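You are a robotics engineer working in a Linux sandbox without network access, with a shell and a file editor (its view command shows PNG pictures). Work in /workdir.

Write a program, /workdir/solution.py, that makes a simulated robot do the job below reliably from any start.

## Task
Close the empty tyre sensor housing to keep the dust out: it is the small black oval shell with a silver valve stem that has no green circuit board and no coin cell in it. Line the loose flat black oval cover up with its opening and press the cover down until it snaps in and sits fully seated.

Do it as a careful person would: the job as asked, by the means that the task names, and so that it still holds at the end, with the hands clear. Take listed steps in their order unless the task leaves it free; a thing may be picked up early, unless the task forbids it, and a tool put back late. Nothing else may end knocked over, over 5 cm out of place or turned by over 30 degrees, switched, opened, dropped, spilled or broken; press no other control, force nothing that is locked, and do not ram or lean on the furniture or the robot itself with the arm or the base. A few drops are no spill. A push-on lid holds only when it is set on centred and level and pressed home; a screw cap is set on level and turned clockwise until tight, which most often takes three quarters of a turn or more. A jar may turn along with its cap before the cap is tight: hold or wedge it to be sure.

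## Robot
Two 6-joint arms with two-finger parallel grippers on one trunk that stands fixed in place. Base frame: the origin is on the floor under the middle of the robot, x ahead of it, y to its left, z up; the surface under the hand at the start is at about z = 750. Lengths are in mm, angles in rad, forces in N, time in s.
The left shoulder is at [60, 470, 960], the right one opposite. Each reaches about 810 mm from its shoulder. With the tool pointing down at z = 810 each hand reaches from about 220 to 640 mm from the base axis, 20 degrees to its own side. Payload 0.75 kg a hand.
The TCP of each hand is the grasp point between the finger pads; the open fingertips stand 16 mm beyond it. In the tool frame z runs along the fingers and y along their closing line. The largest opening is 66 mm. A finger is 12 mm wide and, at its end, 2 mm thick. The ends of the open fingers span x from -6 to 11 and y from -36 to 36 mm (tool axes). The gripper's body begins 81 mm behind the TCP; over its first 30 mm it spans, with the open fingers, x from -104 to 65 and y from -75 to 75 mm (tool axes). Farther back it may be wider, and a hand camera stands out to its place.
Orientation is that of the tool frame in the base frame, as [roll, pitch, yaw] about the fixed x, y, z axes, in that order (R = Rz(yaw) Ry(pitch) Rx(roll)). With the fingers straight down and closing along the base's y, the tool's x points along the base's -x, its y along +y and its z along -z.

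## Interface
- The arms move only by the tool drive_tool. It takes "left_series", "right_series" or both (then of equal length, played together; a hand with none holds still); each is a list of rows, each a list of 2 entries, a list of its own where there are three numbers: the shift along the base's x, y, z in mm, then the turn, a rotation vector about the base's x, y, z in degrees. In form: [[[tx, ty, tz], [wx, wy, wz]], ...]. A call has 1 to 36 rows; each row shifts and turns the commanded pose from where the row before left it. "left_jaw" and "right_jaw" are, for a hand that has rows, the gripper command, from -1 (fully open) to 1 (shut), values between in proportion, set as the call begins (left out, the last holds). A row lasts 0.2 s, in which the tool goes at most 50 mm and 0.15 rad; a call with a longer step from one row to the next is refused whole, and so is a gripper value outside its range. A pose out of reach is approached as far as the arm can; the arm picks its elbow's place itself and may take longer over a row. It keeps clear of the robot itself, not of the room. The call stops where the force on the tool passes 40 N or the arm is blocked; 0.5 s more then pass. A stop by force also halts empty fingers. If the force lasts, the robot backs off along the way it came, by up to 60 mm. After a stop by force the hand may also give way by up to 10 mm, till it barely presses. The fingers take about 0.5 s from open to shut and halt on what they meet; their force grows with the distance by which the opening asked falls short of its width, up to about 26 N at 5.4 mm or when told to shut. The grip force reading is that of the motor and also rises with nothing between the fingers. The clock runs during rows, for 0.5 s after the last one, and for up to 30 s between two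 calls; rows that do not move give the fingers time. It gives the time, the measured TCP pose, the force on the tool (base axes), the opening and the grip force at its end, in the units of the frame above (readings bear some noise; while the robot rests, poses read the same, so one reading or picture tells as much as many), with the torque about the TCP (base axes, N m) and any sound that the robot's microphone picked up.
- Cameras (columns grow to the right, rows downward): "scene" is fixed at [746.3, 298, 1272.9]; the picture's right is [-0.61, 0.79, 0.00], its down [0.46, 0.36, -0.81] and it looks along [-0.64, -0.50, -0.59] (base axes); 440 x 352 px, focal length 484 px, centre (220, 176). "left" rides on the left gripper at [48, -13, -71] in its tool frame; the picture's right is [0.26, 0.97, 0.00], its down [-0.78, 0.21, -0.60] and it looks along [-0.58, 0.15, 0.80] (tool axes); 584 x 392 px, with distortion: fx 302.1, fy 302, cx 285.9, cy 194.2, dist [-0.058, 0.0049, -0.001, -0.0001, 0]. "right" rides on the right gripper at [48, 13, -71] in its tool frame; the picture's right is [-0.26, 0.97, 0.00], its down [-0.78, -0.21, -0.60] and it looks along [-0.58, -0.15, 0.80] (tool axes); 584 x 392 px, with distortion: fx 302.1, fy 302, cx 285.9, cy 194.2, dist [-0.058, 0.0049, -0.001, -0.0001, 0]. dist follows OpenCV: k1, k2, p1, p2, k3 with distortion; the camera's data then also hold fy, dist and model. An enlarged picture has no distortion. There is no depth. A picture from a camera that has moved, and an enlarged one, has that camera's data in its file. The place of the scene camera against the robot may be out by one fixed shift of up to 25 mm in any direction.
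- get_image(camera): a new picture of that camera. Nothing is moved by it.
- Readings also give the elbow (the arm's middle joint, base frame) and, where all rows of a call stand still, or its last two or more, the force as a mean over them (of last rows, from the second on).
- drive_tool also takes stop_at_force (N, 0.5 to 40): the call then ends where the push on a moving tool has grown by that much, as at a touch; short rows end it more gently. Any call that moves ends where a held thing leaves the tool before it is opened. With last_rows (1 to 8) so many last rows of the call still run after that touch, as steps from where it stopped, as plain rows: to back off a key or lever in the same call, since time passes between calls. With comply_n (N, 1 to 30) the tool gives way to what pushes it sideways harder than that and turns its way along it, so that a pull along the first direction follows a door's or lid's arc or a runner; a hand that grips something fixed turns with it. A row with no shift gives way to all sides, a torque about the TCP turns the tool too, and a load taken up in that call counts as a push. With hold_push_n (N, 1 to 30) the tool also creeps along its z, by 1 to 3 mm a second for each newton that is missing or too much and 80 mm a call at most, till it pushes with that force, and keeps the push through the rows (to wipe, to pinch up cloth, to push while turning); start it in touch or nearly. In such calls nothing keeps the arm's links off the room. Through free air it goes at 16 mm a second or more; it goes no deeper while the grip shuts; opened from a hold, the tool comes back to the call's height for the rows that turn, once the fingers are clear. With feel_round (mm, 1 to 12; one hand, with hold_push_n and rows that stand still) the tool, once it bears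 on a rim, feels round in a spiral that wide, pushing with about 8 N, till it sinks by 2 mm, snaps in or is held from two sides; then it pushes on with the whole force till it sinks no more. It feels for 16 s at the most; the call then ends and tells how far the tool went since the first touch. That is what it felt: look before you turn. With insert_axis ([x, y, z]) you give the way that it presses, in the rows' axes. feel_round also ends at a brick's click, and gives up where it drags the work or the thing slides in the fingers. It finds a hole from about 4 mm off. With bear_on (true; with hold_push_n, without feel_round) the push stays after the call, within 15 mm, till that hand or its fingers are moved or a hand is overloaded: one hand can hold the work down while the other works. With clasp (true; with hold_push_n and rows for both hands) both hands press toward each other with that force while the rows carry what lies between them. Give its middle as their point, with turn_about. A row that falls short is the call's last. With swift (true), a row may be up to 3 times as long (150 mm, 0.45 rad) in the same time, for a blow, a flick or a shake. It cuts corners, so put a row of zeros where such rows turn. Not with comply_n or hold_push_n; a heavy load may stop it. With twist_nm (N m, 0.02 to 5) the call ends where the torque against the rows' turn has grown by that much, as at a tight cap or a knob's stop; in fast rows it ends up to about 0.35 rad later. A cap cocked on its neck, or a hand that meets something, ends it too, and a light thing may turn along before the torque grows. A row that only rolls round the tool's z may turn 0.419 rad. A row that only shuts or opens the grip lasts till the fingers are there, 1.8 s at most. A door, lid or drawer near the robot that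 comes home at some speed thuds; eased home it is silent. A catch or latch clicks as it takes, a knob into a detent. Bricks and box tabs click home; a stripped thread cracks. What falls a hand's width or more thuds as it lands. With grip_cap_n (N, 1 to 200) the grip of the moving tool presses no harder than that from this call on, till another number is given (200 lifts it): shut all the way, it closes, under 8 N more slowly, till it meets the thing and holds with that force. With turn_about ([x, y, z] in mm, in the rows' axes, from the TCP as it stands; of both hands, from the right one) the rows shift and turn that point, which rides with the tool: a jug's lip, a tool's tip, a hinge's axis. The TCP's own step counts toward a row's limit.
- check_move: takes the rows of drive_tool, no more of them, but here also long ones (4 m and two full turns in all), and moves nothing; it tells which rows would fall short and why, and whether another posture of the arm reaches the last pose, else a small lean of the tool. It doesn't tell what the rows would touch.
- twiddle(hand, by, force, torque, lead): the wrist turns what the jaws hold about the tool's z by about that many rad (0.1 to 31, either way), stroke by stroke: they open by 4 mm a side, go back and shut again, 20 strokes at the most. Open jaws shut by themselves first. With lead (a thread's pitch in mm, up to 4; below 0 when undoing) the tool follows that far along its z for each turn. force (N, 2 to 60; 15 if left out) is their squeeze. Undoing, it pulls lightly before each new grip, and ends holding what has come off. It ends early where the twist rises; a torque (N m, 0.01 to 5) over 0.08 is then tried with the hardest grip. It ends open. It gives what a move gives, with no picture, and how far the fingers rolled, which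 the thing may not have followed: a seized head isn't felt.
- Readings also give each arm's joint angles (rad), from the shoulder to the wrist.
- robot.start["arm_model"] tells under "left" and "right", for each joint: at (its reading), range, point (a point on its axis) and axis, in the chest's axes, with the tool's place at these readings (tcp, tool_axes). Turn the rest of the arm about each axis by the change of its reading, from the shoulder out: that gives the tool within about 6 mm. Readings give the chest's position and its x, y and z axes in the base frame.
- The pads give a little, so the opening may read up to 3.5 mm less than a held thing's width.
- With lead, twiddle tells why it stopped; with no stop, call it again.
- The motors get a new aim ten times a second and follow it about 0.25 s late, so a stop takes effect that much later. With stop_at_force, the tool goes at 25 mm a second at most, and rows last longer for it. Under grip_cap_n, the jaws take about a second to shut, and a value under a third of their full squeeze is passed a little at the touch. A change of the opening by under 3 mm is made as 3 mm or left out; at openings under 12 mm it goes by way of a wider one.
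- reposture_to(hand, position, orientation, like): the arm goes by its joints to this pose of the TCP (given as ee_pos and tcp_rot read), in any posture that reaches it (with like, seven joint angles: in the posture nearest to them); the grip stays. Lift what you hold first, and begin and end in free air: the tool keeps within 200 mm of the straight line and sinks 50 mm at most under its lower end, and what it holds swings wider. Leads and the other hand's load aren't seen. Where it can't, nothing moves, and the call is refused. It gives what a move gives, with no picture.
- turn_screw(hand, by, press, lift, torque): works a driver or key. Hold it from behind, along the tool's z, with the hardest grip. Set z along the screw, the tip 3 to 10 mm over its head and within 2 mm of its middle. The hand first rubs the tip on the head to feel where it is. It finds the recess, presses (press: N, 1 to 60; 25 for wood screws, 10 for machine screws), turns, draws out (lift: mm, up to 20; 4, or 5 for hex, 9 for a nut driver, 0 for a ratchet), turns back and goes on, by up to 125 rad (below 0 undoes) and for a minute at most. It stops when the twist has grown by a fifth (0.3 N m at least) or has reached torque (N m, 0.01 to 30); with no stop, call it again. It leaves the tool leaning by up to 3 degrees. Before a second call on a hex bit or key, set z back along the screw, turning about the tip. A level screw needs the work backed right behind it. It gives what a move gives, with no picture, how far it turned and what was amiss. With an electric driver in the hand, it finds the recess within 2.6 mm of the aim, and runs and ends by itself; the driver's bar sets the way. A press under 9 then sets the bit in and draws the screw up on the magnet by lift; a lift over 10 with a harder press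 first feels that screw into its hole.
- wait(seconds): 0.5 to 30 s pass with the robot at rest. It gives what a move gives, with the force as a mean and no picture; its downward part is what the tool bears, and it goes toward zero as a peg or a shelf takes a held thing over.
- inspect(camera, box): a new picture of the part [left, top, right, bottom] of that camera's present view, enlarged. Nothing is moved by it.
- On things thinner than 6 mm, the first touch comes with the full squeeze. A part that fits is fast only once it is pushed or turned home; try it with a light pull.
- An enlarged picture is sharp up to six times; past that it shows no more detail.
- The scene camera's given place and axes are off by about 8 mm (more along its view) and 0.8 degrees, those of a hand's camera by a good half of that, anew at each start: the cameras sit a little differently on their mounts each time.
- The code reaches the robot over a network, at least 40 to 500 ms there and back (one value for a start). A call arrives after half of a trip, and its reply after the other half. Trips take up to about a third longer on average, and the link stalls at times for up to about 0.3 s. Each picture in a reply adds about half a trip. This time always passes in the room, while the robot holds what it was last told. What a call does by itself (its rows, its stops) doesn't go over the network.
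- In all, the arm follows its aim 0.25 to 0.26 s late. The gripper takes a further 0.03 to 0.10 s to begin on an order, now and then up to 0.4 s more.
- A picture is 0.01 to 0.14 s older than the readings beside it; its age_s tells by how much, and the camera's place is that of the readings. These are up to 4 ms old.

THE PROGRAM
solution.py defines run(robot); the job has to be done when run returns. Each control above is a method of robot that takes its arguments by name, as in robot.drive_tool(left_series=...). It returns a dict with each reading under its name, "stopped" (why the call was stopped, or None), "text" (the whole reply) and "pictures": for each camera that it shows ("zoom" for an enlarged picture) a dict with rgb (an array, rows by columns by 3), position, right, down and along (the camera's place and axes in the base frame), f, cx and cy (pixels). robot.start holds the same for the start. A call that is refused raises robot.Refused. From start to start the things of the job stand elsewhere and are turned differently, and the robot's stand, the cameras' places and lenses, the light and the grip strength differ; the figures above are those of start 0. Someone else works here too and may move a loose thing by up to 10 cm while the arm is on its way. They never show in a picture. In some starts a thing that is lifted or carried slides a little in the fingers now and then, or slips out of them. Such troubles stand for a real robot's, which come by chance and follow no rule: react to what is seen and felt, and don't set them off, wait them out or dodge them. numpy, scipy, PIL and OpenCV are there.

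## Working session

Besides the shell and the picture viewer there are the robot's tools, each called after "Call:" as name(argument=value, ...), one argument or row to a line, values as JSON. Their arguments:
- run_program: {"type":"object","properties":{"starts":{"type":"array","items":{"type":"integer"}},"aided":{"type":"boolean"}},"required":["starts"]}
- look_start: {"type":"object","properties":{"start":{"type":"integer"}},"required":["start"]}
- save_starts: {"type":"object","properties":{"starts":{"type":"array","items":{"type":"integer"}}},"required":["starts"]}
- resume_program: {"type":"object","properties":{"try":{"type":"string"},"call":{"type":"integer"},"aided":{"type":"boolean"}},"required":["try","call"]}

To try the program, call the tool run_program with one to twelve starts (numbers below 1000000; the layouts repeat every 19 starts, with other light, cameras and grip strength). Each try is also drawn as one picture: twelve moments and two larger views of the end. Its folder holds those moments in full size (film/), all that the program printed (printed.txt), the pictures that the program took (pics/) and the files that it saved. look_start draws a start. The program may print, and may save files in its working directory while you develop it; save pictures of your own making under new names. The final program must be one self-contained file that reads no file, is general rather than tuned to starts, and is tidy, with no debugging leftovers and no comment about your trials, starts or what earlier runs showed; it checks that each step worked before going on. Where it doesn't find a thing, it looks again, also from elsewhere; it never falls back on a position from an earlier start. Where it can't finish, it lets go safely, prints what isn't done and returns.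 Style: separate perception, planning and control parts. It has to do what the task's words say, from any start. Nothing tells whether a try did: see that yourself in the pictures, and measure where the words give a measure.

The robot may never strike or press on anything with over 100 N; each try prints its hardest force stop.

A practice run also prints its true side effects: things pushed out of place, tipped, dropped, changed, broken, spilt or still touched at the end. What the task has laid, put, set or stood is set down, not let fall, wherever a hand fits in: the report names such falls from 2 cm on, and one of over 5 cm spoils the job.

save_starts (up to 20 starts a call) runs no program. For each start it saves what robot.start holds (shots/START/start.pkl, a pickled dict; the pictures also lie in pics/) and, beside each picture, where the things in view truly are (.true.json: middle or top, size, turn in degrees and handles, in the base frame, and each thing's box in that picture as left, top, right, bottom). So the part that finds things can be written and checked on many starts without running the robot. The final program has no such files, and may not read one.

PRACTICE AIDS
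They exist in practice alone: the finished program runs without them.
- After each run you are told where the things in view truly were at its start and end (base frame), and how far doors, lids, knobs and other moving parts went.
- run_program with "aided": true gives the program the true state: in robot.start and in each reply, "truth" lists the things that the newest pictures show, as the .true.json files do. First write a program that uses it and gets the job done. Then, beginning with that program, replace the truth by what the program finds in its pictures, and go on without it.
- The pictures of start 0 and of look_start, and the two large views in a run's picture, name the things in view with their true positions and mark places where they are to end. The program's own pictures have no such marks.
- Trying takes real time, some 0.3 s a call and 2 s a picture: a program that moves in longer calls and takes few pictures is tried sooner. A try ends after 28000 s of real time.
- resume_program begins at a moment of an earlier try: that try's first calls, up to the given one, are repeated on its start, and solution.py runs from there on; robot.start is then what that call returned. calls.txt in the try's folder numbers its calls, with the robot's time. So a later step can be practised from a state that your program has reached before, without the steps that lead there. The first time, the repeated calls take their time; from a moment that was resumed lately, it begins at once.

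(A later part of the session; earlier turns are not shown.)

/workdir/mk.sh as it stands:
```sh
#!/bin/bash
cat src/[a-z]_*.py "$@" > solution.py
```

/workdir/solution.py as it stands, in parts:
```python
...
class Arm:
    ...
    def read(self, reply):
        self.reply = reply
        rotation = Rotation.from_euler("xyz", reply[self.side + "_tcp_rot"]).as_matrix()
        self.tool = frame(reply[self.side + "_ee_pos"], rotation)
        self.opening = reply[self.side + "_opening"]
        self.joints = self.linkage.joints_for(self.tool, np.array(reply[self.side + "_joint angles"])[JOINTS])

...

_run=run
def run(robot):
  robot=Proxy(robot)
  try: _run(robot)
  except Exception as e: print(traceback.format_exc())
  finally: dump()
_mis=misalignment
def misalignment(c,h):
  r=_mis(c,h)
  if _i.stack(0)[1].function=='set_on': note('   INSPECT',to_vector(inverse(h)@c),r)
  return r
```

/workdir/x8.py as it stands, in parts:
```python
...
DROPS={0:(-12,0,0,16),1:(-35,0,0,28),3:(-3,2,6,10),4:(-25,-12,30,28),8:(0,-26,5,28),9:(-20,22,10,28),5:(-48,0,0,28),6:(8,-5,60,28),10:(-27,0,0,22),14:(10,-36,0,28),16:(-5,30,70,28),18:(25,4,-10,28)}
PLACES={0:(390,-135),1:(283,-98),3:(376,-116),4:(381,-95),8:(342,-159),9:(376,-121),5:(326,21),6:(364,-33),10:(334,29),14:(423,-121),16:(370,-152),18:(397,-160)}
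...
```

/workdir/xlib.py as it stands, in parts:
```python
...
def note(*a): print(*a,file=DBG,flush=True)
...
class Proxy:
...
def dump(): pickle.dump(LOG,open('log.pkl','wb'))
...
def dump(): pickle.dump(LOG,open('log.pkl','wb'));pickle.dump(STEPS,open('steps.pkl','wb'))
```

```bash
cd /workdir; cat src/c_plan.py src/d_arm.py
```

```text
# ---------------------------------------------------------------- planning

REACH = 560.0           # of the wrist from the shoulder's axis, as far as the arm is steady
WRIST_LENGTH = 216.0    # from the wrist to the fingertips
GRIP_PLACE = 18.5       # the cover is held this far from its middle, which keeps the fingers off the stem
RELEASE_GAP = 6.0       # between the fingertips and the rim, while the cover is lined up
CARRY_HEIGHT = 42.0     # of the fingertips over the table: clear of the stem, yet a short fall
TRANSIT_HEIGHT = 110.0
ELBOW_ROOM = 20.0       # that the fingers want beside the housing when they pick the cover up


def toward(pose, shoulder):
    """The level direction from a pose to a shoulder."""
    return (shoulder[:3, 3] - pose[:3, 3]) * [1, 1, 0] / span(pose, shoulder)


def facing(pose, shoulder):
    return aligned(pose, toward(pose, shoulder))


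def overreach(part, shoulder):
    """How far a part lies beyond where an upright hand can hold its nearer end."""
    return span(facing(part, shoulder) @ shift(GRIP_PLACE) @ inverse(TIPS), shoulder) - REACH


def leaning(tips, shoulder, way=(0, 0, 0)):
    """A pose of the fingertips, leant toward the shoulder as far as the arm needs to reach it and go on by `way`."""
    wrist = tips @ shift(z=WRIST_LENGTH) @ inverse(TIPS)
    beyond = max(span(wrist, shoulder), span(shift(*way) @ wrist, shoulder), REACH) - REACH
    by_leaning, inward = min(beyond, WRIST_LENGTH / 2), toward(tips, shoulder)
    lean = turn(np.cross(Z, inward), np.degrees(np.arcsin(by_leaning / WRIST_LENGTH)))
    return frame(tips[:3, 3] + inward * (beyond - by_leaning), lean[:3, :3] @ tips[:3, :3])


def clearance(housing, cover):
    """The gap between the housing with its stem, and a cover with room for the fingers beside it."""
    stem = np.linspace(STEM[[0, 4]], STEM[[2, 6]], 6).reshape(-1, 3)
    taken = apply(inverse(level(cover)) @ housing, np.vstack([oval(*HOUSING.outline), stem]))
    return oval_distance(taken, COVER.outline[0], 55, 10).min()


def finger_room(housing, pose):
    """How far the housing and its stem stay from the ground that the fingers sweep as they shut at a pose."""
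    swept = apply(inverse(housing) @ pose, [(x, y, 0) for x in (-6, 0, 6) for y in (-26, -20, -14, 14, 20, 26)])
    from_stem = oval_distance(swept - STEM.mean(axis=0), *np.ptp(STEM, axis=0)[:2], 0) - 3
    return min(oval_distance(swept, *HOUSING.outline).min(), from_stem.min())


def grip_place(housing, cover):
    """How far along a cover that lies on or by the housing the fingers can take it; None if they have no room."""
    place = max(range(-20, 21, 2), key=lambda x: min(finger_room(housing, cover @ shift(x)), 10) - 0.05 * abs(x))
    below = inverse(cover) @ housing
    if finger_room(housing, cover @ shift(place)) > 3:
        return place
    if oval_distance(inverse(below)[:3, 3], *HOUSING.outline) > 0:
        return None
    in_line = abs(below[1, 0]) < 0.25
    return below[0, 3] - np.copysign(GRIP_PLACE, below[0, 3]) if in_line else place


def shove(housing, cover):
    """For a cover alongside the housing, the spot behind it and the way by which to push it past the housing's end."""
    along, across = -np.sign((inverse(cover) @ housing)[:2, 3])
    return (-41 * along, 5 * across, 0), 45 * along * cover[:3, 0]


def way_in(part, shoulder):
    """The way by which a part has to be drawn for an arm to work on it; none if it is near enough."""
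    beyond = overreach(part, shoulder)
    return toward(part, shoulder) * (beyond + 10) * (beyond > 12)


def way_home(part, home, shoulder):
    """The way from a part back to its home, as far as a leaning hand can follow it."""
    ways = np.linspace((home - part)[:3, 3] * [1, 1, 0], np.zeros(3), 21)
    return next((way for way in ways if overreach(shift(*way) @ part, shoulder) < 60), ways[-1])


def closing_effort(housing, cover, shoulder):
    """How ill an arm is placed to close the housing: the way to draw it, and tolls for a handover and a crowd."""
    way = way_in(housing, shoulder)
    crowded = way.any() and clearance(shift(*way) @ housing, cover) < 10
    return np.linalg.norm(way) + 8 * (overreach(cover, shoulder) > 20) + 40 * crowded


def free_spot(housing, margin, shoulders, near):
    """A place for the cover in front of the robot that these arms reach and that is `margin` clear of the housing."""
    def cost(spot):
        beyond = max(overreach(spot, shoulder) for shoulder in shoulders)
        return 2 * max(beyond + 10, 0) + 2 * max(margin - clearance(housing, spot), 0) + 0.02 * span(spot, near)

    return min((upright(x, y, TABLE_HEIGHT + COVER.height, 90) for x in (335, 355, 375, 395) for y in range(-320, 321, 10)),
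               key=cost)


def hovering(housing, held, gap):
    """The pose of the fingertips in which the held cover is lined up, and it and they are `gap` over the rim."""
    tips = housing @ shift(z=COVER.height) @ inverse(held)
    lowest = apply(tips, [(x, y, 0) for x in (-6, 6) for y in (-15, 15)])[:, 2].min()
    return shift(z=gap + max(housing[2, 3] - lowest, 0)) @ tips


def misalignment(cover, housing):
    """How far a cover is out of line with the opening: along its length, and sideways at its worse end."""
    ends = apply(inverse(housing) @ cover, np.outer([-30, 30], X))
    return abs(ends[:, 0].mean()), np.abs(ends[:, 1]).max()


def carry_path(start, goal):
    """A level way that keeps to the robot's side of the table, and turns only in its last leg."""
    corner = start.copy()
    corner[:3, 3] = min(start[0, 3], goal[0, 3]), goal[1, 3], goal[2, 3]
    return [corner, goal]


# ---------------------------------------------------------------- control

JOINTS = [0, 1, 3, 4, 5, 6]
STILL = [[0.0, 0.0, 0.0], [0.0, 0.0, 0.0]]


class Setback(Exception):
    """A step didn't work, so the job has to begin anew from what can be seen."""


class Missing(Setback):
    """A part is not where it was last seen."""


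class Linkage:
    """The kinematics of one arm."""

    def __init__(self, start, side):
        model = start["arm_model"][side]
        chest = frame(start["chest position"], np.array(start["chest axes"]).T)
        self.rest = np.array(model["at"])[JOINTS]
        self.points = apply(chest, np.array(model["point"])[JOINTS])
        self.axes = np.array(model["axis"])[JOINTS] @ chest[:3, :3].T
        self.axes /= np.linalg.norm(self.axes, axis=1, keepdims=True)
        rotation = Rotation.from_matrix(chest[:3, :3] @ np.array(model["tool_axes"]).T).as_matrix()
        self.tool = frame(apply(chest, model["tcp"]), rotation)

    def forward(self, joints):
        """The tool's pose, and how it shifts and turns for each rad of each joint."""
        pose, axes, points = frame(), [], []
        for axis, point, angle in zip(self.axes, self.points, joints - self.rest):
            axes.append(pose[:3, :3] @ axis)
            points.append(apply(pose, point))
            rotation = cv2.Rodrigues(axis * angle)[0]
            pose = pose @ frame(point - rotation @ point, rotation)
        pose = pose @ self.tool
        return pose, np.vstack([np.cross(axes, pose[:3, 3] - np.array(points)).T, np.degrees(axes).T])

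    def joints_for(self, pose, joints):
        """The joint angles near `joints` that come closest to a pose."""
        weights = np.array([1, 1, 1, 3.5, 3.5, 3.5])
        for _ in range(60):
            reached, jacobian = self.forward(joints)
            error, jacobian = difference(pose, reached) * weights, jacobian * weights[:, None]
            if np.abs(error).max() < 1e-3:
                break
            step = np.linalg.solve(jacobian.T @ jacobian + 4 * np.eye(6), jacobian.T @ error)
            joints = joints + step * min(1.0, 0.4 / np.abs(step).max())
        return joints


class Arm:
    """Moves one hand to poses of the frame between its fingertips, in spite of sag and friction."""

    # How far each joint's command has to lead before the joint moves, how far it sags (rad), and its N mm per rad.
    FRICTION = np.array([2, 17, 7, 2, 3, 2]) * 1e-3
    SAG = np.array([0, -24, -8, 0, 0, 0]) * 1e-3
    STIFFNESS = np.array([43, 220, 260, 20, 37, 10]) * 1e3

    def __init__(self, robot, side):
        self.robot, self.side = robot, side
        self.linkage = Linkage(robot.start, side)
        self.shoulder = frame(self.linkage.points[1])
        self.skew = frame()
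        self.bias = self.SAG.copy()
        self.heard = ""
        self.read(robot.start)
        self.command = self.tool

    def read(self, reply):
        self.reply = reply
        rotation = Rotation.from_euler("xyz", reply[self.side + "_tcp_rot"]).as_matrix()
        self.tool = frame(reply[self.side + "_ee_pos"], rotation)
        self.opening = reply[self.side + "_opening"]
        self.joints = self.linkage.joints_for(self.tool, np.array(reply[self.side + "_joint angles"])[JOINTS])

    def check(self, reply):
        """Take in the reply to a move, and raise a setback if the move was stopped."""
        self.read(reply)
        self.heard += "".join(line for line in reply["text"].splitlines() if line.startswith("heard"))
        if reply["stopped"]:
            self.command = self.tool
            raise Setback(f"the {self.side} arm {reply['stopped']}")

    @property
    def tips(self):
        """The pose of the fingertips; `skew` is how far the hand is truly turned from its reading."""
        read = self.tool @ TIPS
        return frame(read[:3, 3], self.skew[:3, :3] @ read[:3, :3])

    def tool_for(self, tips):
        return frame(tips[:3, 3], self.skew[:3, :3].T @ tips[:3, :3]) @ inverse(TIPS)

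    def level_by(self, pose, weight):
        """Correct the skew by the measured pose of a thing that lies level; gives its pose afterwards."""
        seen = inverse(self.tips) @ pose
        self.skew = from_vector(weight * difference(level(pose), pose)) @ self.skew
        return level(self.tips @ seen)

    def anchor(self):
        """Make the commanded pose known exactly, with the hand staying about where it is. Only in free air."""
        command = self.linkage.forward(self.joints + self.bias)[0]
        orientation = Rotation.from_matrix(command[:3, :3]).as_euler("xyz")
        try:
            reply = self.robot.reposture_to(hand=self.side, position=list(command[:3, 3]), orientation=list(orientation),
                                            like=self.reply[self.side + "_joint angles"])
        except self.robot.Refused:
            return
        self.command = command
        self.check(reply)

    def jacobian(self):
        """How the fingertips shift and turn for each rad of each joint."""
        jacobian = self.linkage.forward(self.joints)[1]
        jacobian[:3] += np.cross(np.radians(jacobian[3:]).T, self.tips[:3, 3] - self.tool[:3, 3]).T
        return jacobian

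    def drive(self, rows, opening=None, **options):
        options[self.side + "_series"] = rows
        if opening is not None:
            options[self.side + "_jaw"] = float(np.clip(1 - 2 * opening / FULL_OPENING, -1, 1))
        self.check(self.robot.drive_tool(**options))

    def glide(self, commands, opening=None):
        """Take the commanded pose along straight lines through the given poses."""
        rows = []
        for command in commands:
            step = difference(command, self.command)
            count = int(np.ceil(max(np.linalg.norm(step[:3]) / 40, np.linalg.norm(step[3:]) / 8, 1)))
            rows += [[list(step[:3] / count), list(step[3:] / count)]] * count
            self.command = command
        rows.append(STILL)
        for first in range(0, len(rows), 36):
            self.drive(rows[first:first + 36], opening)

    def push_joints(self, change, opening=None):
        """Turn the joints by `change`, leading each through its friction, and learn from the outcome."""
        goal = self.joints + change
        lead = self.bias + self.FRICTION * np.clip(change / np.array([0.3, 0.3, 0.3, 1, 1, 1]) * 1e3, -1, 1)
        way = [goal] if np.abs(change).max() < 0.02 else [self.joints, goal]
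        if abs(change[5]) > 2:
            way.insert(1, goal - change / 2)
        self.glide([self.linkage.forward(joints + lead)[0] for joints in way], opening)
        self.bias += np.clip(0.7 * (goal - self.joints), -0.01, 0.01)

    def change_for(self, tips):
        """How the joints have to turn to reach a pose, with the wrist's roll kept inside its range."""
        goal = self.linkage.joints_for(self.tool_for(tips), self.joints)
        goal[5] = (goal[5] + np.pi) % (2 * np.pi) - np.pi
        return goal - self.joints

    def travel(self, tips, opening=None):
        """Go to within a few mm of a pose."""
        self.push_joints(self.change_for(tips), opening)
        if np.linalg.norm(difference(tips, self.tips)[:3]) > 20:
            raise Setback(f"the {self.side} arm fell short")

    def relax(self):
        """Take the lead off the joints, so that they don't creep on."""
        self.push_joints(np.zeros(6))

    def nudge(self, tips):
        """Shift the command by part of a small error, sparing the sticky shoulder.

        The arm ignores very small changes of its command, so the way there includes a slight twist of the wrist.
        """
        weights = np.array([10, 10, 3, 2.6, 2.6, 9])
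        slope = self.jacobian() * weights[:, None] * [1, 0, 1, 1, 1, 1]
        error = difference(tips, self.tips) * weights
        change = np.linalg.solve(slope.T @ slope + 1e4 * np.eye(6), slope.T @ error)
        command = self.linkage.forward(self.linkage.joints_for(self.command, self.joints) + 0.55 * change)[0]
        self.glide([command @ turn(Z, 1.2), command])

    def settle(self, tips, sideways, height, degrees):
        """Go to a pose, then nudge until it is met within the given tolerances."""
        if np.linalg.norm(difference(tips, self.tips)[:3]) > 5:
            self.travel(shift(z=2) @ tips)
            self.relax()
        for _ in range(30):
            error = difference(tips, self.tips)
            if np.hypot(*error[:2]) < sideways and abs(error[2]) < height and abs(error[5]) < degrees:
                return
            self.nudge(tips)
        raise Setback(f"the {self.side} arm would not settle")

    def grip(self, opening, force=200):
        self.drive([STILL], opening, grip_cap_n=force)
        self.drive([STILL] * 2)

    def touch(self, slide=(0, 0, 0)):
        """Creep along the fingers until they bear lightly on something, while sliding by the given way."""
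        rows = int(np.clip(np.linalg.norm(slide) / 4, 5, 18))
        self.drive([[list(np.divide(slide, rows)), STILL[1]]] * rows + [STILL] * 5, hold_push_n=3)
        self.command = self.linkage.forward(self.joints + self.bias + self.FRICTION * Y[[0, 1, 0, 0, 0, 0]] + self.strain(3))[0]

    def land(self):
        """Sink onto what lies 5 to 15 mm below. A short move down sets the joints' friction that way first."""
        self.travel(shift(z=-3) @ self.tips)
        self.touch()

    def strain(self, force):
        """How far the joints' commands have to lead for the fingertips to press straight down with a force."""
        return -force * self.jacobian()[2] / self.STIFFNESS

    def press_harder(self, force):
        """Add to the force with which the fingertips bear down, without dragging them sideways."""
        commanded = self.linkage.joints_for(self.command, self.joints)
        self.glide([self.linkage.forward(commanded + self.strain(force))[0]])

    def rise(self, height):
        """Go straight up until the fingertips are about `height` over the table."""
        for _ in range(3):
            missing = TABLE_HEIGHT + height - self.tips[2, 3]
            if missing > 0.08 * height:
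                self.travel(leaning(shift(z=missing) @ self.tips, self.shoulder))

    def withdraw(self):
        """Rise to carrying height from a touch or a stop, after which the commanded pose is only roughly known."""
        bias = self.bias.copy()
        self.push_joints(self.change_for(shift(z=max(TABLE_HEIGHT + CARRY_HEIGHT - self.tips[2, 3], 3)) @ self.tips))
        self.bias = bias
        self.anchor()
        self.rise(CARRY_HEIGHT)


class Hand(Arm):
    """An arm together with its camera; `held` is the cover's pose between the fingertips while they hold it."""

    def __init__(self, robot, side):
        super().__init__(robot, side)
        self.start_picture = robot.start["pictures"][side]
        self.mount = inverse(self.tips) @ camera_pose(self.start_picture)
        self.held = None

    def pinch(self):
        """Shut the fingers, gently at first so that a flat thing doesn't tip up; gives by how much it is wider than the cover."""
        for force in (7, 7, 10, 14):
            self.grip(0, force)
            if self.opening < COVER.outline[1] + 1:
                break
        if self.opening < HOUSING.outline[1] + 2:
            self.grip(0)
        return self.opening + PAD_GIVE - COVER.outline[1]

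    def picture(self):
        return self.robot.get_image(camera=self.side)["pictures"][self.side]

    def view(self, picture):
        return View(picture, self.tips @ self.mount).without(self.tips, *finger_bodies(self.opening))

    def past_cover(self, view):
        """A view with the held cover, if any, masked out."""
        return view if self.held is None else view.without(self.tips @ self.held, hull_of(COVER, 0.3))

    def close_up(self, margin, *poses):
        """An enlarged view of the parts at these poses and of `margin` round them."""
        whole = View(self.start_picture, self.tips @ self.mount)
        outline = oval(*np.add(HOUSING.outline, [2 * margin, 2 * margin, margin]))
        pixels = np.vstack([whole.project(pose, outline) for pose in poses])
        box = np.r_[np.clip(pixels.min(axis=0), 0, whole.size - 30), np.clip(pixels.max(axis=0), 30, whole.size)]
        return self.view(self.robot.inspect(camera=self.side, box=[int(side) for side in box])["pictures"]["zoom"])
```

```bash
cd /workdir; cat src/e_job.py src/f_run.py
```

```text
# ---------------------------------------------------------------- the job

class Job:
    """The steps of the job; one hand works at a time while the other is parked."""

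    LOOKOUTS = [(250, 110), (360, 120), (300, 20), (400, 220), (220, 220)]

    def __init__(self, robot):
        self.robot = robot
        self.hands = [Hand(robot, "left"), Hand(robot, "right")]
        self.hand = self.hands[0]
        self.poses = {}
        self.rim = None
        self.home = None
        self.handled = False
        self.setback = None
        self.closed = False

    # ---- moving between places

    def prepare(self):
        for hand in self.hands:
            hand.anchor()
            self.park(hand)
            hand.mount = locate_camera([hand.start_picture, hand.picture()], hand.mount, hand.opening)

    def park(self, hand):
        self.go_high(hand, upright(250, np.copysign(380, hand.shoulder[1, 3]), 950, 180))

    def stand_clear(self):
        self.park(self.hand)

    def go_high(self, hand, tips):
        """Go to a pose well over the table with the empty hand wide open; its skew is unknown there."""
        hand.rise(TRANSIT_HEIGHT)
        hand.skew = frame()
        hand.travel(leaning(tips, hand.shoulder), FULL_OPENING)

    def use(self, hand):
        if hand is not self.hand:
            self.stand_clear()
        self.hand = hand

    def closer(self):
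        """The hand that is to close the housing."""
        return min(self.hands, key=lambda hand: closing_effort(self.poses[HOUSING], self.poses[COVER], hand.shoulder))

    # ---- looking

    def pose(self, part):
        """A part's last measured pose, end for end if need be so that it points the same way as the hand."""
        return aligned(self.poses[part], self.hand.tips[:3, 0])

    def scan(self, wanted):
        """Look for the wanted parts all over the hand's view; gives those that are still missing."""
        hand, seen = self.hand, {}
        table = shift(440, 0, TABLE_HEIGHT + 6)
        for guess in search_ovals(hand.view(hand.picture()), table, (200, 360), range(0, 180, 12), 2.0, 5):
            view = hand.close_up(30, guess)
            for part in wanted:
                pose = None if part in seen else LOCATE[part](view, guess @ shift(z=part.height - 6), 14)
                if pose is not None:
                    seen[part] = inverse(hand.tips) @ pose
                    break
            if len(seen) == len(wanted):
                break
        if HOUSING in seen:
            housing = hand.level_by(hand.tips @ seen[HOUSING], 1.0)
            self.home = housing if self.home is None else self.home
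        self.poses.update({part: level(hand.tips @ pose) for part, pose in seen.items()})
        return [part for part in wanted if part not in seen]

    def survey(self):
        """Look for the empty housing and the loose cover from as many lookouts as it takes; gives what stays missing."""
        missing = [HOUSING, COVER]
        for x, y in self.LOOKOUTS:
            for hand in sorted(self.hands, key=lambda hand: hand is not self.hand):
                self.use(hand)
                self.go_high(hand, upright(x, np.copysign(y, hand.shoulder[1, 3]), 980, 180))
                missing = self.scan(missing)
                if not missing:
                    return missing
        return missing

    def sight(self, part, reach):
        """Measure a part from where the hand is, and level the hand by it if it is sure to lie level."""
        hand = self.hand
        view = hand.past_cover(hand.close_up(reach + 5, self.poses[part]))
        pose = LOCATE[part](view, self.poses[part], reach)
        if pose is None:
            raise Missing(f"the {part.name} is not where it was")
        if part is HOUSING and hand.held is None:
            self.rim = learn_rim(view, pose)
        if part is not RESTING_COVER:
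            pose = hand.level_by(pose, 1.0 if part is HOUSING or reach > 20 else 0.5)
        self.poses[part] = pose

    def go_over(self, part):
        above = facing(self.poses[part], self.hand.shoulder) @ shift(45, 0, TRANSIT_HEIGHT - part.height)
        self.go_high(self.hand, above)

    def overlook(self, part):
        """Go over a part with the empty hand and measure it from there."""
        self.go_over(part)
        try:
            self.sight(part, 40)
        except Missing:
            if part is HOUSING or self.scan([part]):
                raise
            self.go_over(part)
            self.sight(part, 40)

    # ---- sliding things with the shut fingertips

    def bear_on(self, place, way=(0, 0, 0)):
        """Set the fingertips lightly on a place, leaning so that they can go on by `way`."""
        hand = self.hand
        hand.settle(shift(z=13) @ leaning(place, hand.shoulder, way), 1.2, 2.5, 1.5)
        hand.land()

    def slide(self, part, spot, way):
        """Set the shut fingertips on a spot in a part's frame, measuring it on the way down, and slide them."""
        hand = self.hand
        for height, reach in ((60, 30), (35, 8)):
            in_view = level(self.pose(part) @ shift(max(spot[0], -15), spot[1]))
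            hand.travel(shift(z=height) @ leaning(in_view, hand.shoulder, way), 40)
            self.sight(part, reach)
        hand.grip(0)
        self.bear_on(level(self.pose(part) @ shift(*spot)), way)
        hand.touch(way)
        self.poses[part] = shift(*way) @ self.poses[part]
        hand.withdraw()

    def draw_nearer(self, part):
        """Go over a part, and draw it within the hand's reach if it isn't. The housing is drawn by its floor."""
        for _ in range(3):
            self.overlook(part)
            way = way_in(self.poses[part], self.hand.shoulder)
            if not way.any():
                return
            self.handled |= part is HOUSING
            self.slide(part, (0, 0, -8 if part is HOUSING else 0), way)
        raise Setback(f"the {part.name} would not come nearer")

    # ---- handling the cover

    def pick_up(self):
        """Take the cover from the table by its long edges, near the end that faces the hand's camera."""
        hand = self.hand
        for height, reach in ((45, 15), (20, 8)):
            hand.travel(self.pose(COVER) @ shift(GRIP_PLACE, 0, height), 39)
            self.sight(COVER, reach)
        for _ in range(3):
            hand.settle(self.pose(COVER) @ shift(GRIP_PLACE, 0, 8), 0.8, 2, 0.5)
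            self.sight(COVER, 4)
            if span(hand.tips, self.pose(COVER) @ shift(GRIP_PLACE)) < 1.5:
                break
        hand.land()
        self.sight(COVER, 4)
        if abs(hand.pinch()) > 0.9:
            hand.grip(36, 7)
            raise Setback("the fingers missed the cover")
        self.lift(self.pose(COVER))
        self.measure_hold()

    def take_off(self, place):
        """Take the cover from on or by the housing. Fingers that shut on the housing climb until they clear its rim."""
        hand = self.hand
        for height, reach in ((60, 20), (32, 10)):
            hand.travel(leaning(level(self.pose(RESTING_COVER)) @ shift(place, 0, height), hand.shoulder), 40)
            self.sight(RESTING_COVER, reach)
        self.bear_on(level(self.pose(RESTING_COVER)) @ shift(place))
        hand.touch()
        excess = hand.pinch()
        over_rim = shift(z=HOUSING.height) @ hand.tips
        for _ in range(5):
            if excess < 0.9:
                break
            hand.grip(36, 7)
            hand.withdraw()
            hand.settle(shift(z=4) @ over_rim, 1.2, 2, 1.5)
            hand.settle(over_rim, 1.2, 0.3, 1.5)
            excess = hand.pinch()
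            over_rim = shift(z=0.6) @ over_rim
        if not -5 < excess < 0.9:
            hand.grip(36, 7)
            raise Setback("the fingers missed the cover at the housing")
        self.lift(self.pose(RESTING_COVER))

    def lift(self, cover):
        hand = self.hand
        hand.held = shift((inverse(hand.tips) @ cover)[0, 3], 0, 2)
        hand.withdraw()

    def measure_hold(self):
        """Find how the cover sits in the fingers."""
        hand = self.hand
        pose = hand.tips @ hand.held
        view = hand.close_up(10, pose)
        pose, share = fit_cover(view, pose, [3, 0.5, 1, 1.5, 5, 2], (5, 3, 1.5, 0.7, 0.5))
        held = inverse(hand.tips) @ pose
        if share < 0.75 or held[2, 2] < np.cos(np.radians(15)):
            raise Setback("the cover sits badly in the fingers")
        hand.held = held

    def holds_fast(self, view):
        """Whether the cover still sits in the fingers as it did."""
        return not has_slid(view.without(self.poses[HOUSING], hull_of(HOUSING, 1), STEM), self.hand.tips @ self.hand.held)

    def carry(self, goal):
        """Take the held cover to carrying height over a pose."""
        hand = self.hand
        above = goal @ inverse(hand.held)
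        above[2, 3] = TABLE_HEIGHT + CARRY_HEIGHT
        for pose in carry_path(hand.tips, above):
            hand.travel(leaning(pose, hand.shoulder))

    def put_down(self, margin, hands):
        """Lay the held cover on a spot that these hands reach, `margin` clear of the housing's last known place."""
        hand = self.hand
        spot = facing(free_spot(self.poses[HOUSING], margin, [each.shoulder for each in hands], hand.tips), hand.shoulder)
        self.carry(spot)
        hand.travel(spot @ shift(z=14) @ inverse(hand.held))
        hand.land()
        self.poses[COVER] = level(hand.tips @ hand.held)
        hand.held = None
        hand.grip(40)
        hand.withdraw()

    def fetch(self):
        """Bring the cover within the hand's reach if need be, and pick it up."""
        self.draw_nearer(COVER)
        if clearance(self.poses[HOUSING], self.poses[COVER]) < 5:
            raise Setback("the cover lies too near the housing")
        self.pick_up()

    def find_crowded(self, missing):
        """Look closely for a cover on or by the housing, where either may hide the other; tells whether it is too near."""
        hand, guess = self.hand, self.poses[HOUSING]
        self.go_over(HOUSING)
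        view = hand.close_up(75, guess)
        cover = locate_resting_cover(view, guess, 75)
        if cover is None:
            return False
        housing = locate_covered_housing(view, cover, guess)
        if housing is None and HOUSING not in missing:
            raise Missing("the housing is not where it was")
        if housing is None:
            housing = aligned(level(cover), guess[:3, 0]) @ shift(z=-COVER.height)
        self.poses[HOUSING], self.poses[RESTING_COVER] = housing, facing(level(cover), hand.shoulder)
        return clearance(housing, cover) < ELBOW_ROOM

    def separate(self):
        """Get the cover away from the housing: lay it aside, or shove it where the fingers have no room."""
        hand, housing, cover = self.hand, self.poses[HOUSING], self.poses[RESTING_COVER]
        hand.travel(leaning(cover @ shift(z=85), hand.shoulder))
        self.sight(RESTING_COVER, 30)
        self.handled = True
        place = grip_place(housing, cover)
        if place is None:
            self.slide(RESTING_COVER, *shove(housing, cover))
        else:
            self.take_off(place)
            self.put_down(45, [hand])

    def take_stock(self):
        """Find both parts, and see to it that the cover lies flat on the table with room for the fingers."""
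        for _ in range(4):
            missing = self.survey()
            if not missing and clearance(self.poses[HOUSING], self.poses[COVER]) > ELBOW_ROOM:
                return
            if len(self.poses) > 1:
                self.use(self.closer())
                if self.find_crowded(missing):
                    self.separate()
                    continue
            if missing:
                raise Setback(f"the {missing[0].name} was not found")
            return
        raise Setback("the cover lies too near the housing")

    # ---- closing the housing

    def hover(self, ahead, gap):
        """The pose of the fingertips with the held cover `gap` over the rim and `ahead` of the opening."""
        return leaning(hovering(self.pose(HOUSING) @ shift(-ahead), self.hand.held, gap), self.hand.shoulder)

    def watch(self):
        """Follow the housing's rim past the held cover's end; tells whether the cover still sits as it did."""
        hand = self.hand
        view = hand.close_up(8, self.poses[HOUSING], hand.tips @ hand.held)
        if not self.holds_fast(view):
            return False
        housing = follow_rim(hand.past_cover(view), self.rim, self.poses[HOUSING], 4)
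        if housing is not None:
            self.poses[HOUSING] = housing
        return True

    def lined_up(self):
        hand = self.hand
        along, across = misalignment(hand.tips @ hand.held, self.pose(HOUSING))
        return along < 0.8 and across < 0.6 and abs(hand.tips[2, 3] - self.hover(0, RELEASE_GAP)[2, 3]) < 2.5

    def descend(self):
        """From over the housing, line the cover up just over the opening; tells whether it stayed put in the fingers."""
        hand = self.hand
        for ahead, gap in ((12, 17), (2, 12)):
            hand.travel(self.hover(ahead, gap))
            if not self.watch():
                return False
        hand.relax()
        for count in range(1, 81):
            hand.nudge(self.hover(0.3, RELEASE_GAP))
            if self.lined_up() or count % 8 == 0:
                if not self.watch():
                    return False
                if self.lined_up():
                    return True
        raise Setback("the cover would not line up")

    def line_up(self):
        """Carry the held cover to the housing and line it up."""
        hand = self.hand
        self.carry(facing(self.poses[HOUSING], hand.shoulder) @ shift(-35))
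        self.sight(HOUSING, 30)
        for _ in range(4):
            hand.travel(self.hover(28, 22))
            if not self.holds_fast(hand.close_up(10, hand.tips @ hand.held)):
                self.measure_hold()
                hand.travel(self.hover(28, 22))
            self.sight(HOUSING, 10)
            if self.descend():
                return
            hand.travel(self.hover(0, 22))
        raise Setback("the cover keeps sliding in the fingers")

    def set_on(self):
        """Let the cover go, and check that it lies in line with the opening."""
        hand, housing = self.hand, self.pose(HOUSING)
        hand.held = None
        hand.grip(34)
        view = hand.close_up(7, housing)
        cover, share = fit_cover(view, housing @ shift(z=COVER.height), [2, 2, 0.1, 0.2, 0.2, 3], (3, 1.5, 0.7, 0.5))
        along, across = misalignment(cover, housing)
        if share < 0.3 or along > 1.8 or across > 1.5 or not looks_plain(view, cover):
            raise Setback("the cover lies askew on the housing")

    def press(self):
        """Press on the cover's middle with the shut fingers, harder by steps, until it snaps in."""
        hand, middle = self.hand, self.pose(HOUSING) @ shift(z=COVER.height)
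        hand.travel(shift(z=14) @ hand.tips)
        hand.travel(leaning(middle @ shift(z=20), hand.shoulder), 0)
        hand.heard = ""
        self.poses[RESTING_COVER] = middle
        self.bear_on(middle)
        added = 0
        while added < 24 and not self.closed:
            hand.press_harder(3)
            added += 3
            self.closed = "snap" in hand.heard
        hand.press_harder(3)
        self.closed = "snap" in hand.heard
        hand.press_harder(-added - 3)
        hand.withdraw()
        if not self.closed:
            raise Setback("the cover did not snap in")

    def close_housing(self):
        if self.closed:
            return
        self.take_stock()
        closer = self.closer()
        if way_in(self.poses[HOUSING], closer.shoulder).any():
            self.use(closer)
            self.draw_nearer(HOUSING)
        if overreach(self.poses[COVER], closer.shoulder) > 12:
            self.use(min(self.hands, key=lambda hand: overreach(self.poses[COVER], hand.shoulder)))
            self.fetch()
            self.put_down(35, self.hands)
        self.use(closer)
        self.draw_nearer(HOUSING)
        self.fetch()
        self.line_up()
        self.set_on()
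        self.press()

    def put_back(self):
        """Slide the closed housing back by its cover to where it was first seen."""
        for _ in range(3):
            way = way_home(self.poses[RESTING_COVER], self.home, self.hand.shoulder)
            if np.linalg.norm(way) < 25:
                return
            self.slide(RESTING_COVER, (0, 0, 0), way)
            self.overlook(RESTING_COVER)
        raise Setback("the housing would not slide back")

    # ---- setbacks

    def recover(self):
        """Get the hand clear after a setback, and lay a cover that is still held where the housing can't be."""
        hand = self.hand
        hand.withdraw()
        if hand.held is not None and hand.opening > 20:
            self.put_down(135 if isinstance(self.setback, Missing) else 45, [hand])
        hand.held = self.setback = None

    def persist(self, step, attempts):
        """Try a step until it works, recovering after each setback; tells whether it did."""
        for _ in range(attempts):
            try:
                if self.setback is not None:
                    self.recover()
                step()
                return True
            except (Setback, self.robot.Refused) as setback:
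                print(f"Setback: {setback}.")
                self.setback = setback
        return False


def run(robot):
    job = Job(robot)
    if job.persist(job.prepare, 3):
        job.persist(job.close_housing, 12)
    if not job.closed:
        print("Not done: the cover has not snapped into the housing.")
    elif job.handled and not job.persist(job.put_back, 3):
        print("Not done: the housing is closed, but not back in its place.")
    if not job.persist(job.stand_clear, 3):
        print("Not done: the hand could not be parked.")
```

```bash
cd /workdir; cat xlib.py; cat ends.py; cat lg.sh
```

```text
import pickle,time,inspect as _i,traceback
np.set_printoptions(precision=2,suppress=True,linewidth=190)
LOG=[]
DBG=open('dbg.txt','w')
def note(*a): print(*a,file=DBG,flush=True)
def where(): return '<'.join(f.function for f in _i.stack(0)[2:9] if f.function not in('close_up','run','w','sight','f','<module>','_run_code','_run_module_code','_run_module_as_main','run_path','close_housing','main'))[:40]
_view=Hand.view
def _logged_view(self,picture):
    v=_view(self,picture)
    ok,jpg=cv2.imencode('.png',picture['rgb'])
    LOG.append(dict(tag=where(),pic=dict(picture,rgb=jpg),tips=self.tips,tool=self.tool,cam=self.mount,opening=self.opening,side=self.side,held=self.held,truth=getattr(self.robot,'truth',None),fits=[],call=getattr(self.robot,'calls',0),skew=self.skew,poses={p.name:q for p,q in JOB[0].poses.items()} if JOB else {}))
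    v.entry=LOG[-1];v.index=len(LOG)-1
    return v
Hand.view=_logged_view
JOB=[]
_init=Job.__init__
def init(self,robot): _init(self,robot);JOB.append(self)
Job.__init__=init
def said(view,name,pose,q):
    if hasattr(view,'entry'):
        e=view.entry;e['fits'].append((name,pose))
        note(f"[{view.index}] c{e['call']} {e['side'][0]} {e['tag'][:18]} {name[:4]} {q} rel",to_vector(inverse(e['tips'])@pose),'abs',pose[:3,3].round(1),round(heading(pose),1),to_vector(inverse(level(pose))@pose)[3:5].round(1))
_fit=fit_cover
def fit_cover(view,*a,**k):
    pose,share=_fit(view,*a,**k)
    if _i.stack(0)[1].function not in('locate_cover','best_resting_fit','has_slid','<listcomp>'): said(view,'cover',pose,f'{share:.2f}')
    view.shares=getattr(view,'shares',[])+[round(float(share),2)]
    return pose,share
_lc=locate_cover
def locate_cover(view,*a,**k):
    pose=_lc(view,*a,**k)
    if pose is None: note(f'[{view.index}] no cover',view.shares)
    else: said(view,'cover',pose,max(view.shares))
    return pose
LOCATE[COVER]=locate_cover
_br=locate_resting_cover
def locate_resting_cover(view,*a,**k):
    pose=_br(view,*a,**k)
    if pose is None: note(f'[{view.index}] no resting cover')
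    else: said(view,'cover',pose,'mark')
    return pose
LOCATE[RESTING_COVER]=locate_resting_cover
_gp=grip_place
def grip_place(h,c):
    p=_gp(h,c);note('    grip_place',p,to_vector(inverse(h)@c),p is not None and finger_room(h,c@shift(p)));return p
_hs=has_slid
def has_slid(view,pose):
    r=_hs(view,pose)
    if r or view.shares[-2]<.85: note(f'[{view.index}] slid',r,view.shares)
    return r
_match=match_housing
def match_housing(view,*a,**k):
    pose,m,v=_match(view,*a,**k);said(view,'housing',pose,f'{m.sum()}/{v.sum()}');return pose,m,v
def spy(cls,name,after):
    f=getattr(cls,name)
    def w(self,*a,**k):
        t0=self.tips if hasattr(self,'tips') else None
        r=f(self,*a,**k);note('   ',name,*after(self,t0,r,a,k));return r
    setattr(cls,name,w)
_fr=follow_rim
def follow_rim(view,rim,guess,reach):
    p=_fr(view,rim,guess,reach)
    if p is not None: said(view,'housing',p,f'rim d {to_vector(inverse(guess)@p)[:2]}')
    else: note(f'[{view.index}] rim lost')
    return p
spy(Arm,'press_harder',lambda s,t,r,a,k:(a[0],'moved',difference(s.tips,t),'z',round(s.tips[2,3],2),s.reply.get(s.side+'_wrist_force')))
spy(Arm,'touch',lambda s,t,r,a,k:('moved',difference(s.tips,t),'z',round(s.tips[2,3],2),s.reply.get(s.side+'_mean force')))
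spy(Arm,'grip',lambda s,t,r,a,k:(a[0],'->',s.opening,difference(s.tips,t)[:3]))
spy(Arm,'withdraw',lambda s,t,r,a,k:(round(s.tips[2,3]),difference(s.tips,t)))
spy(Arm,'travel',lambda s,t,r,a,k:(s.side[0],a[0][:3,3].round(),round(heading(a[0])),'err',difference(s.tips,a[0]).round(1)))
spy(Arm,'settle',lambda s,t,r,a,k:(s.robot.calls,difference(a[0],s.tips)))
_sinit=Setback.__init__
def sinit(self,*a): _sinit(self,*a);note('SETBACK',*a)
Setback.__init__=sinit
class Proxy:
    def __init__(s,r): s.r=r;s.start=r.start;s.Refused=r.Refused;s.truth=None;s.calls=0;s.last={}
    def __getattr__(s,n):
        def f(**k):
            a=getattr(s.r,n)(**k);s.calls+=1
            if a.get('truth'):
                s.truth=[t for t in a['truth'] if t['name'] in('sensor cover','empty sensor housing')]
                for t in s.truth:
                    d=(t['centre'],t['yaw'],t.get('tilt'),t['foot_top_z'])
                    o=s.last.get(t['name'])
                    if not o or (n in('inspect','get_image') and o!=d) or (t['name'][0]=='e' and o!=d): s.last[t['name']]=d;note('      truth',t['name'][-7:],*d)
            ex=[l for l in a['text'].split('\n') if l.startswith(('heard','stopped'))]
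            if ex or a['stopped']: note('   call',s.calls,n,ex,a['stopped'])
            return a
        return f
def dump(): pickle.dump(LOG,open('log.pkl','wb'))
STEPS=[]
_pj=Arm.push_joints
def push_joints(self,change,*a,**k):
    q0=self.joints.copy();t0=self.tips;_pj(self,change,*a,**k)
    STEPS.append(dict(side=self.side,q0=q0,change=change.copy(),qc=self.linkage.joints_for(self.command,self.joints),q=self.joints.copy(),who=_i.stack(0)[1].function,call=self.robot.calls,move=difference(self.tips,t0),z=self.tips[2,3]))
Arm.push_joints=push_joints
def dump(): pickle.dump(LOG,open('log.pkl','wb'));pickle.dump(STEPS,open('steps.pkl','wb'))
import sys,re,glob,numpy as np
for d in sorted(g for r in sys.argv[1:] for g in glob.glob(f'runs/{r}_start*')):
    t=open(d+'/dbg.txt').read()
    H=re.findall(r'truth housing (\[.*?\]) (\S+) (\S+) (\[.*?\])',t);C=re.findall(r'truth r cover (\[.*?\]) (\S+) (\S+) (\[.*?\])',t)
    h,c=H[-1],C[-1]
    sn=re.findall(r"heard[^']*",t)
    print(d[5:],'cover',c[0],c[3],'tilt',c[2],'dyaw',(float(c[1])-float(h[1])+90)%180-90,'dist',round(float(np.hypot(*(np.array(eval(c[0]))-eval(h[0]))[:2])),1),[s[7:40] for s in sn],re.findall(r'INSPECT (\[.*?\])',t)[-1:])
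#!/bin/bash
# compact log
grep -vE "press_harder|withdraw|slid |truth r cover|^    travel" runs/${1/./_start}/dbg.txt | sed -E 's/np.float64//g; s/([0-9]\.[0-9]{2})[0-9]+/\1/g; s/ +/ /g' | cut -c1-${2:-170}
```

```bash
cd /workdir; python3 - <<'E'
s=open('x8.py').read()
i=s.index('def run(robot):')
s=s[:i]+'''_run=run
def run(robot):
  global DROP
  c=[t for t in robot.start['truth'] if t['name']=='empty sensor housing'][0]['centre']
  k=min(PLACES,key=lambda k:np.hypot(*np.subtract(PLACES[k],c[:2])));DROP=DROPS[k];note('DROP',k,DROP)
  robot=Proxy(robot)
  try: _run(robot)
  except Exception as e: print(traceback.format_exc())
  finally: dump()
'''
open('x8.py','w').write(s)
E
./mk.sh; python3 -m pyflakes solution.py; awk 'length>120{print FILENAME": "FNR": "length}' src/*.py; cp solution.py old/clean_a.py; ./mk.sh xlib.py x8.py
```

```text
src/b_vision.py: 122: 121
src/b_vision.py: 213: 122
src/b_vision.py: 215: 122
src/c_plan.py: 94: 124
src/d_arm.py: 107: 121
src/d_arm.py: 196: 128
src/d_arm.py: 238: 130
src/e_job.py: 76: 121
src/e_job.py: 210: 122
src/e_job.py: 223: 122
src/e_job.py: 240: 123
src/e_job.py: 307: 121
python3.13: No module named pyflakes
```

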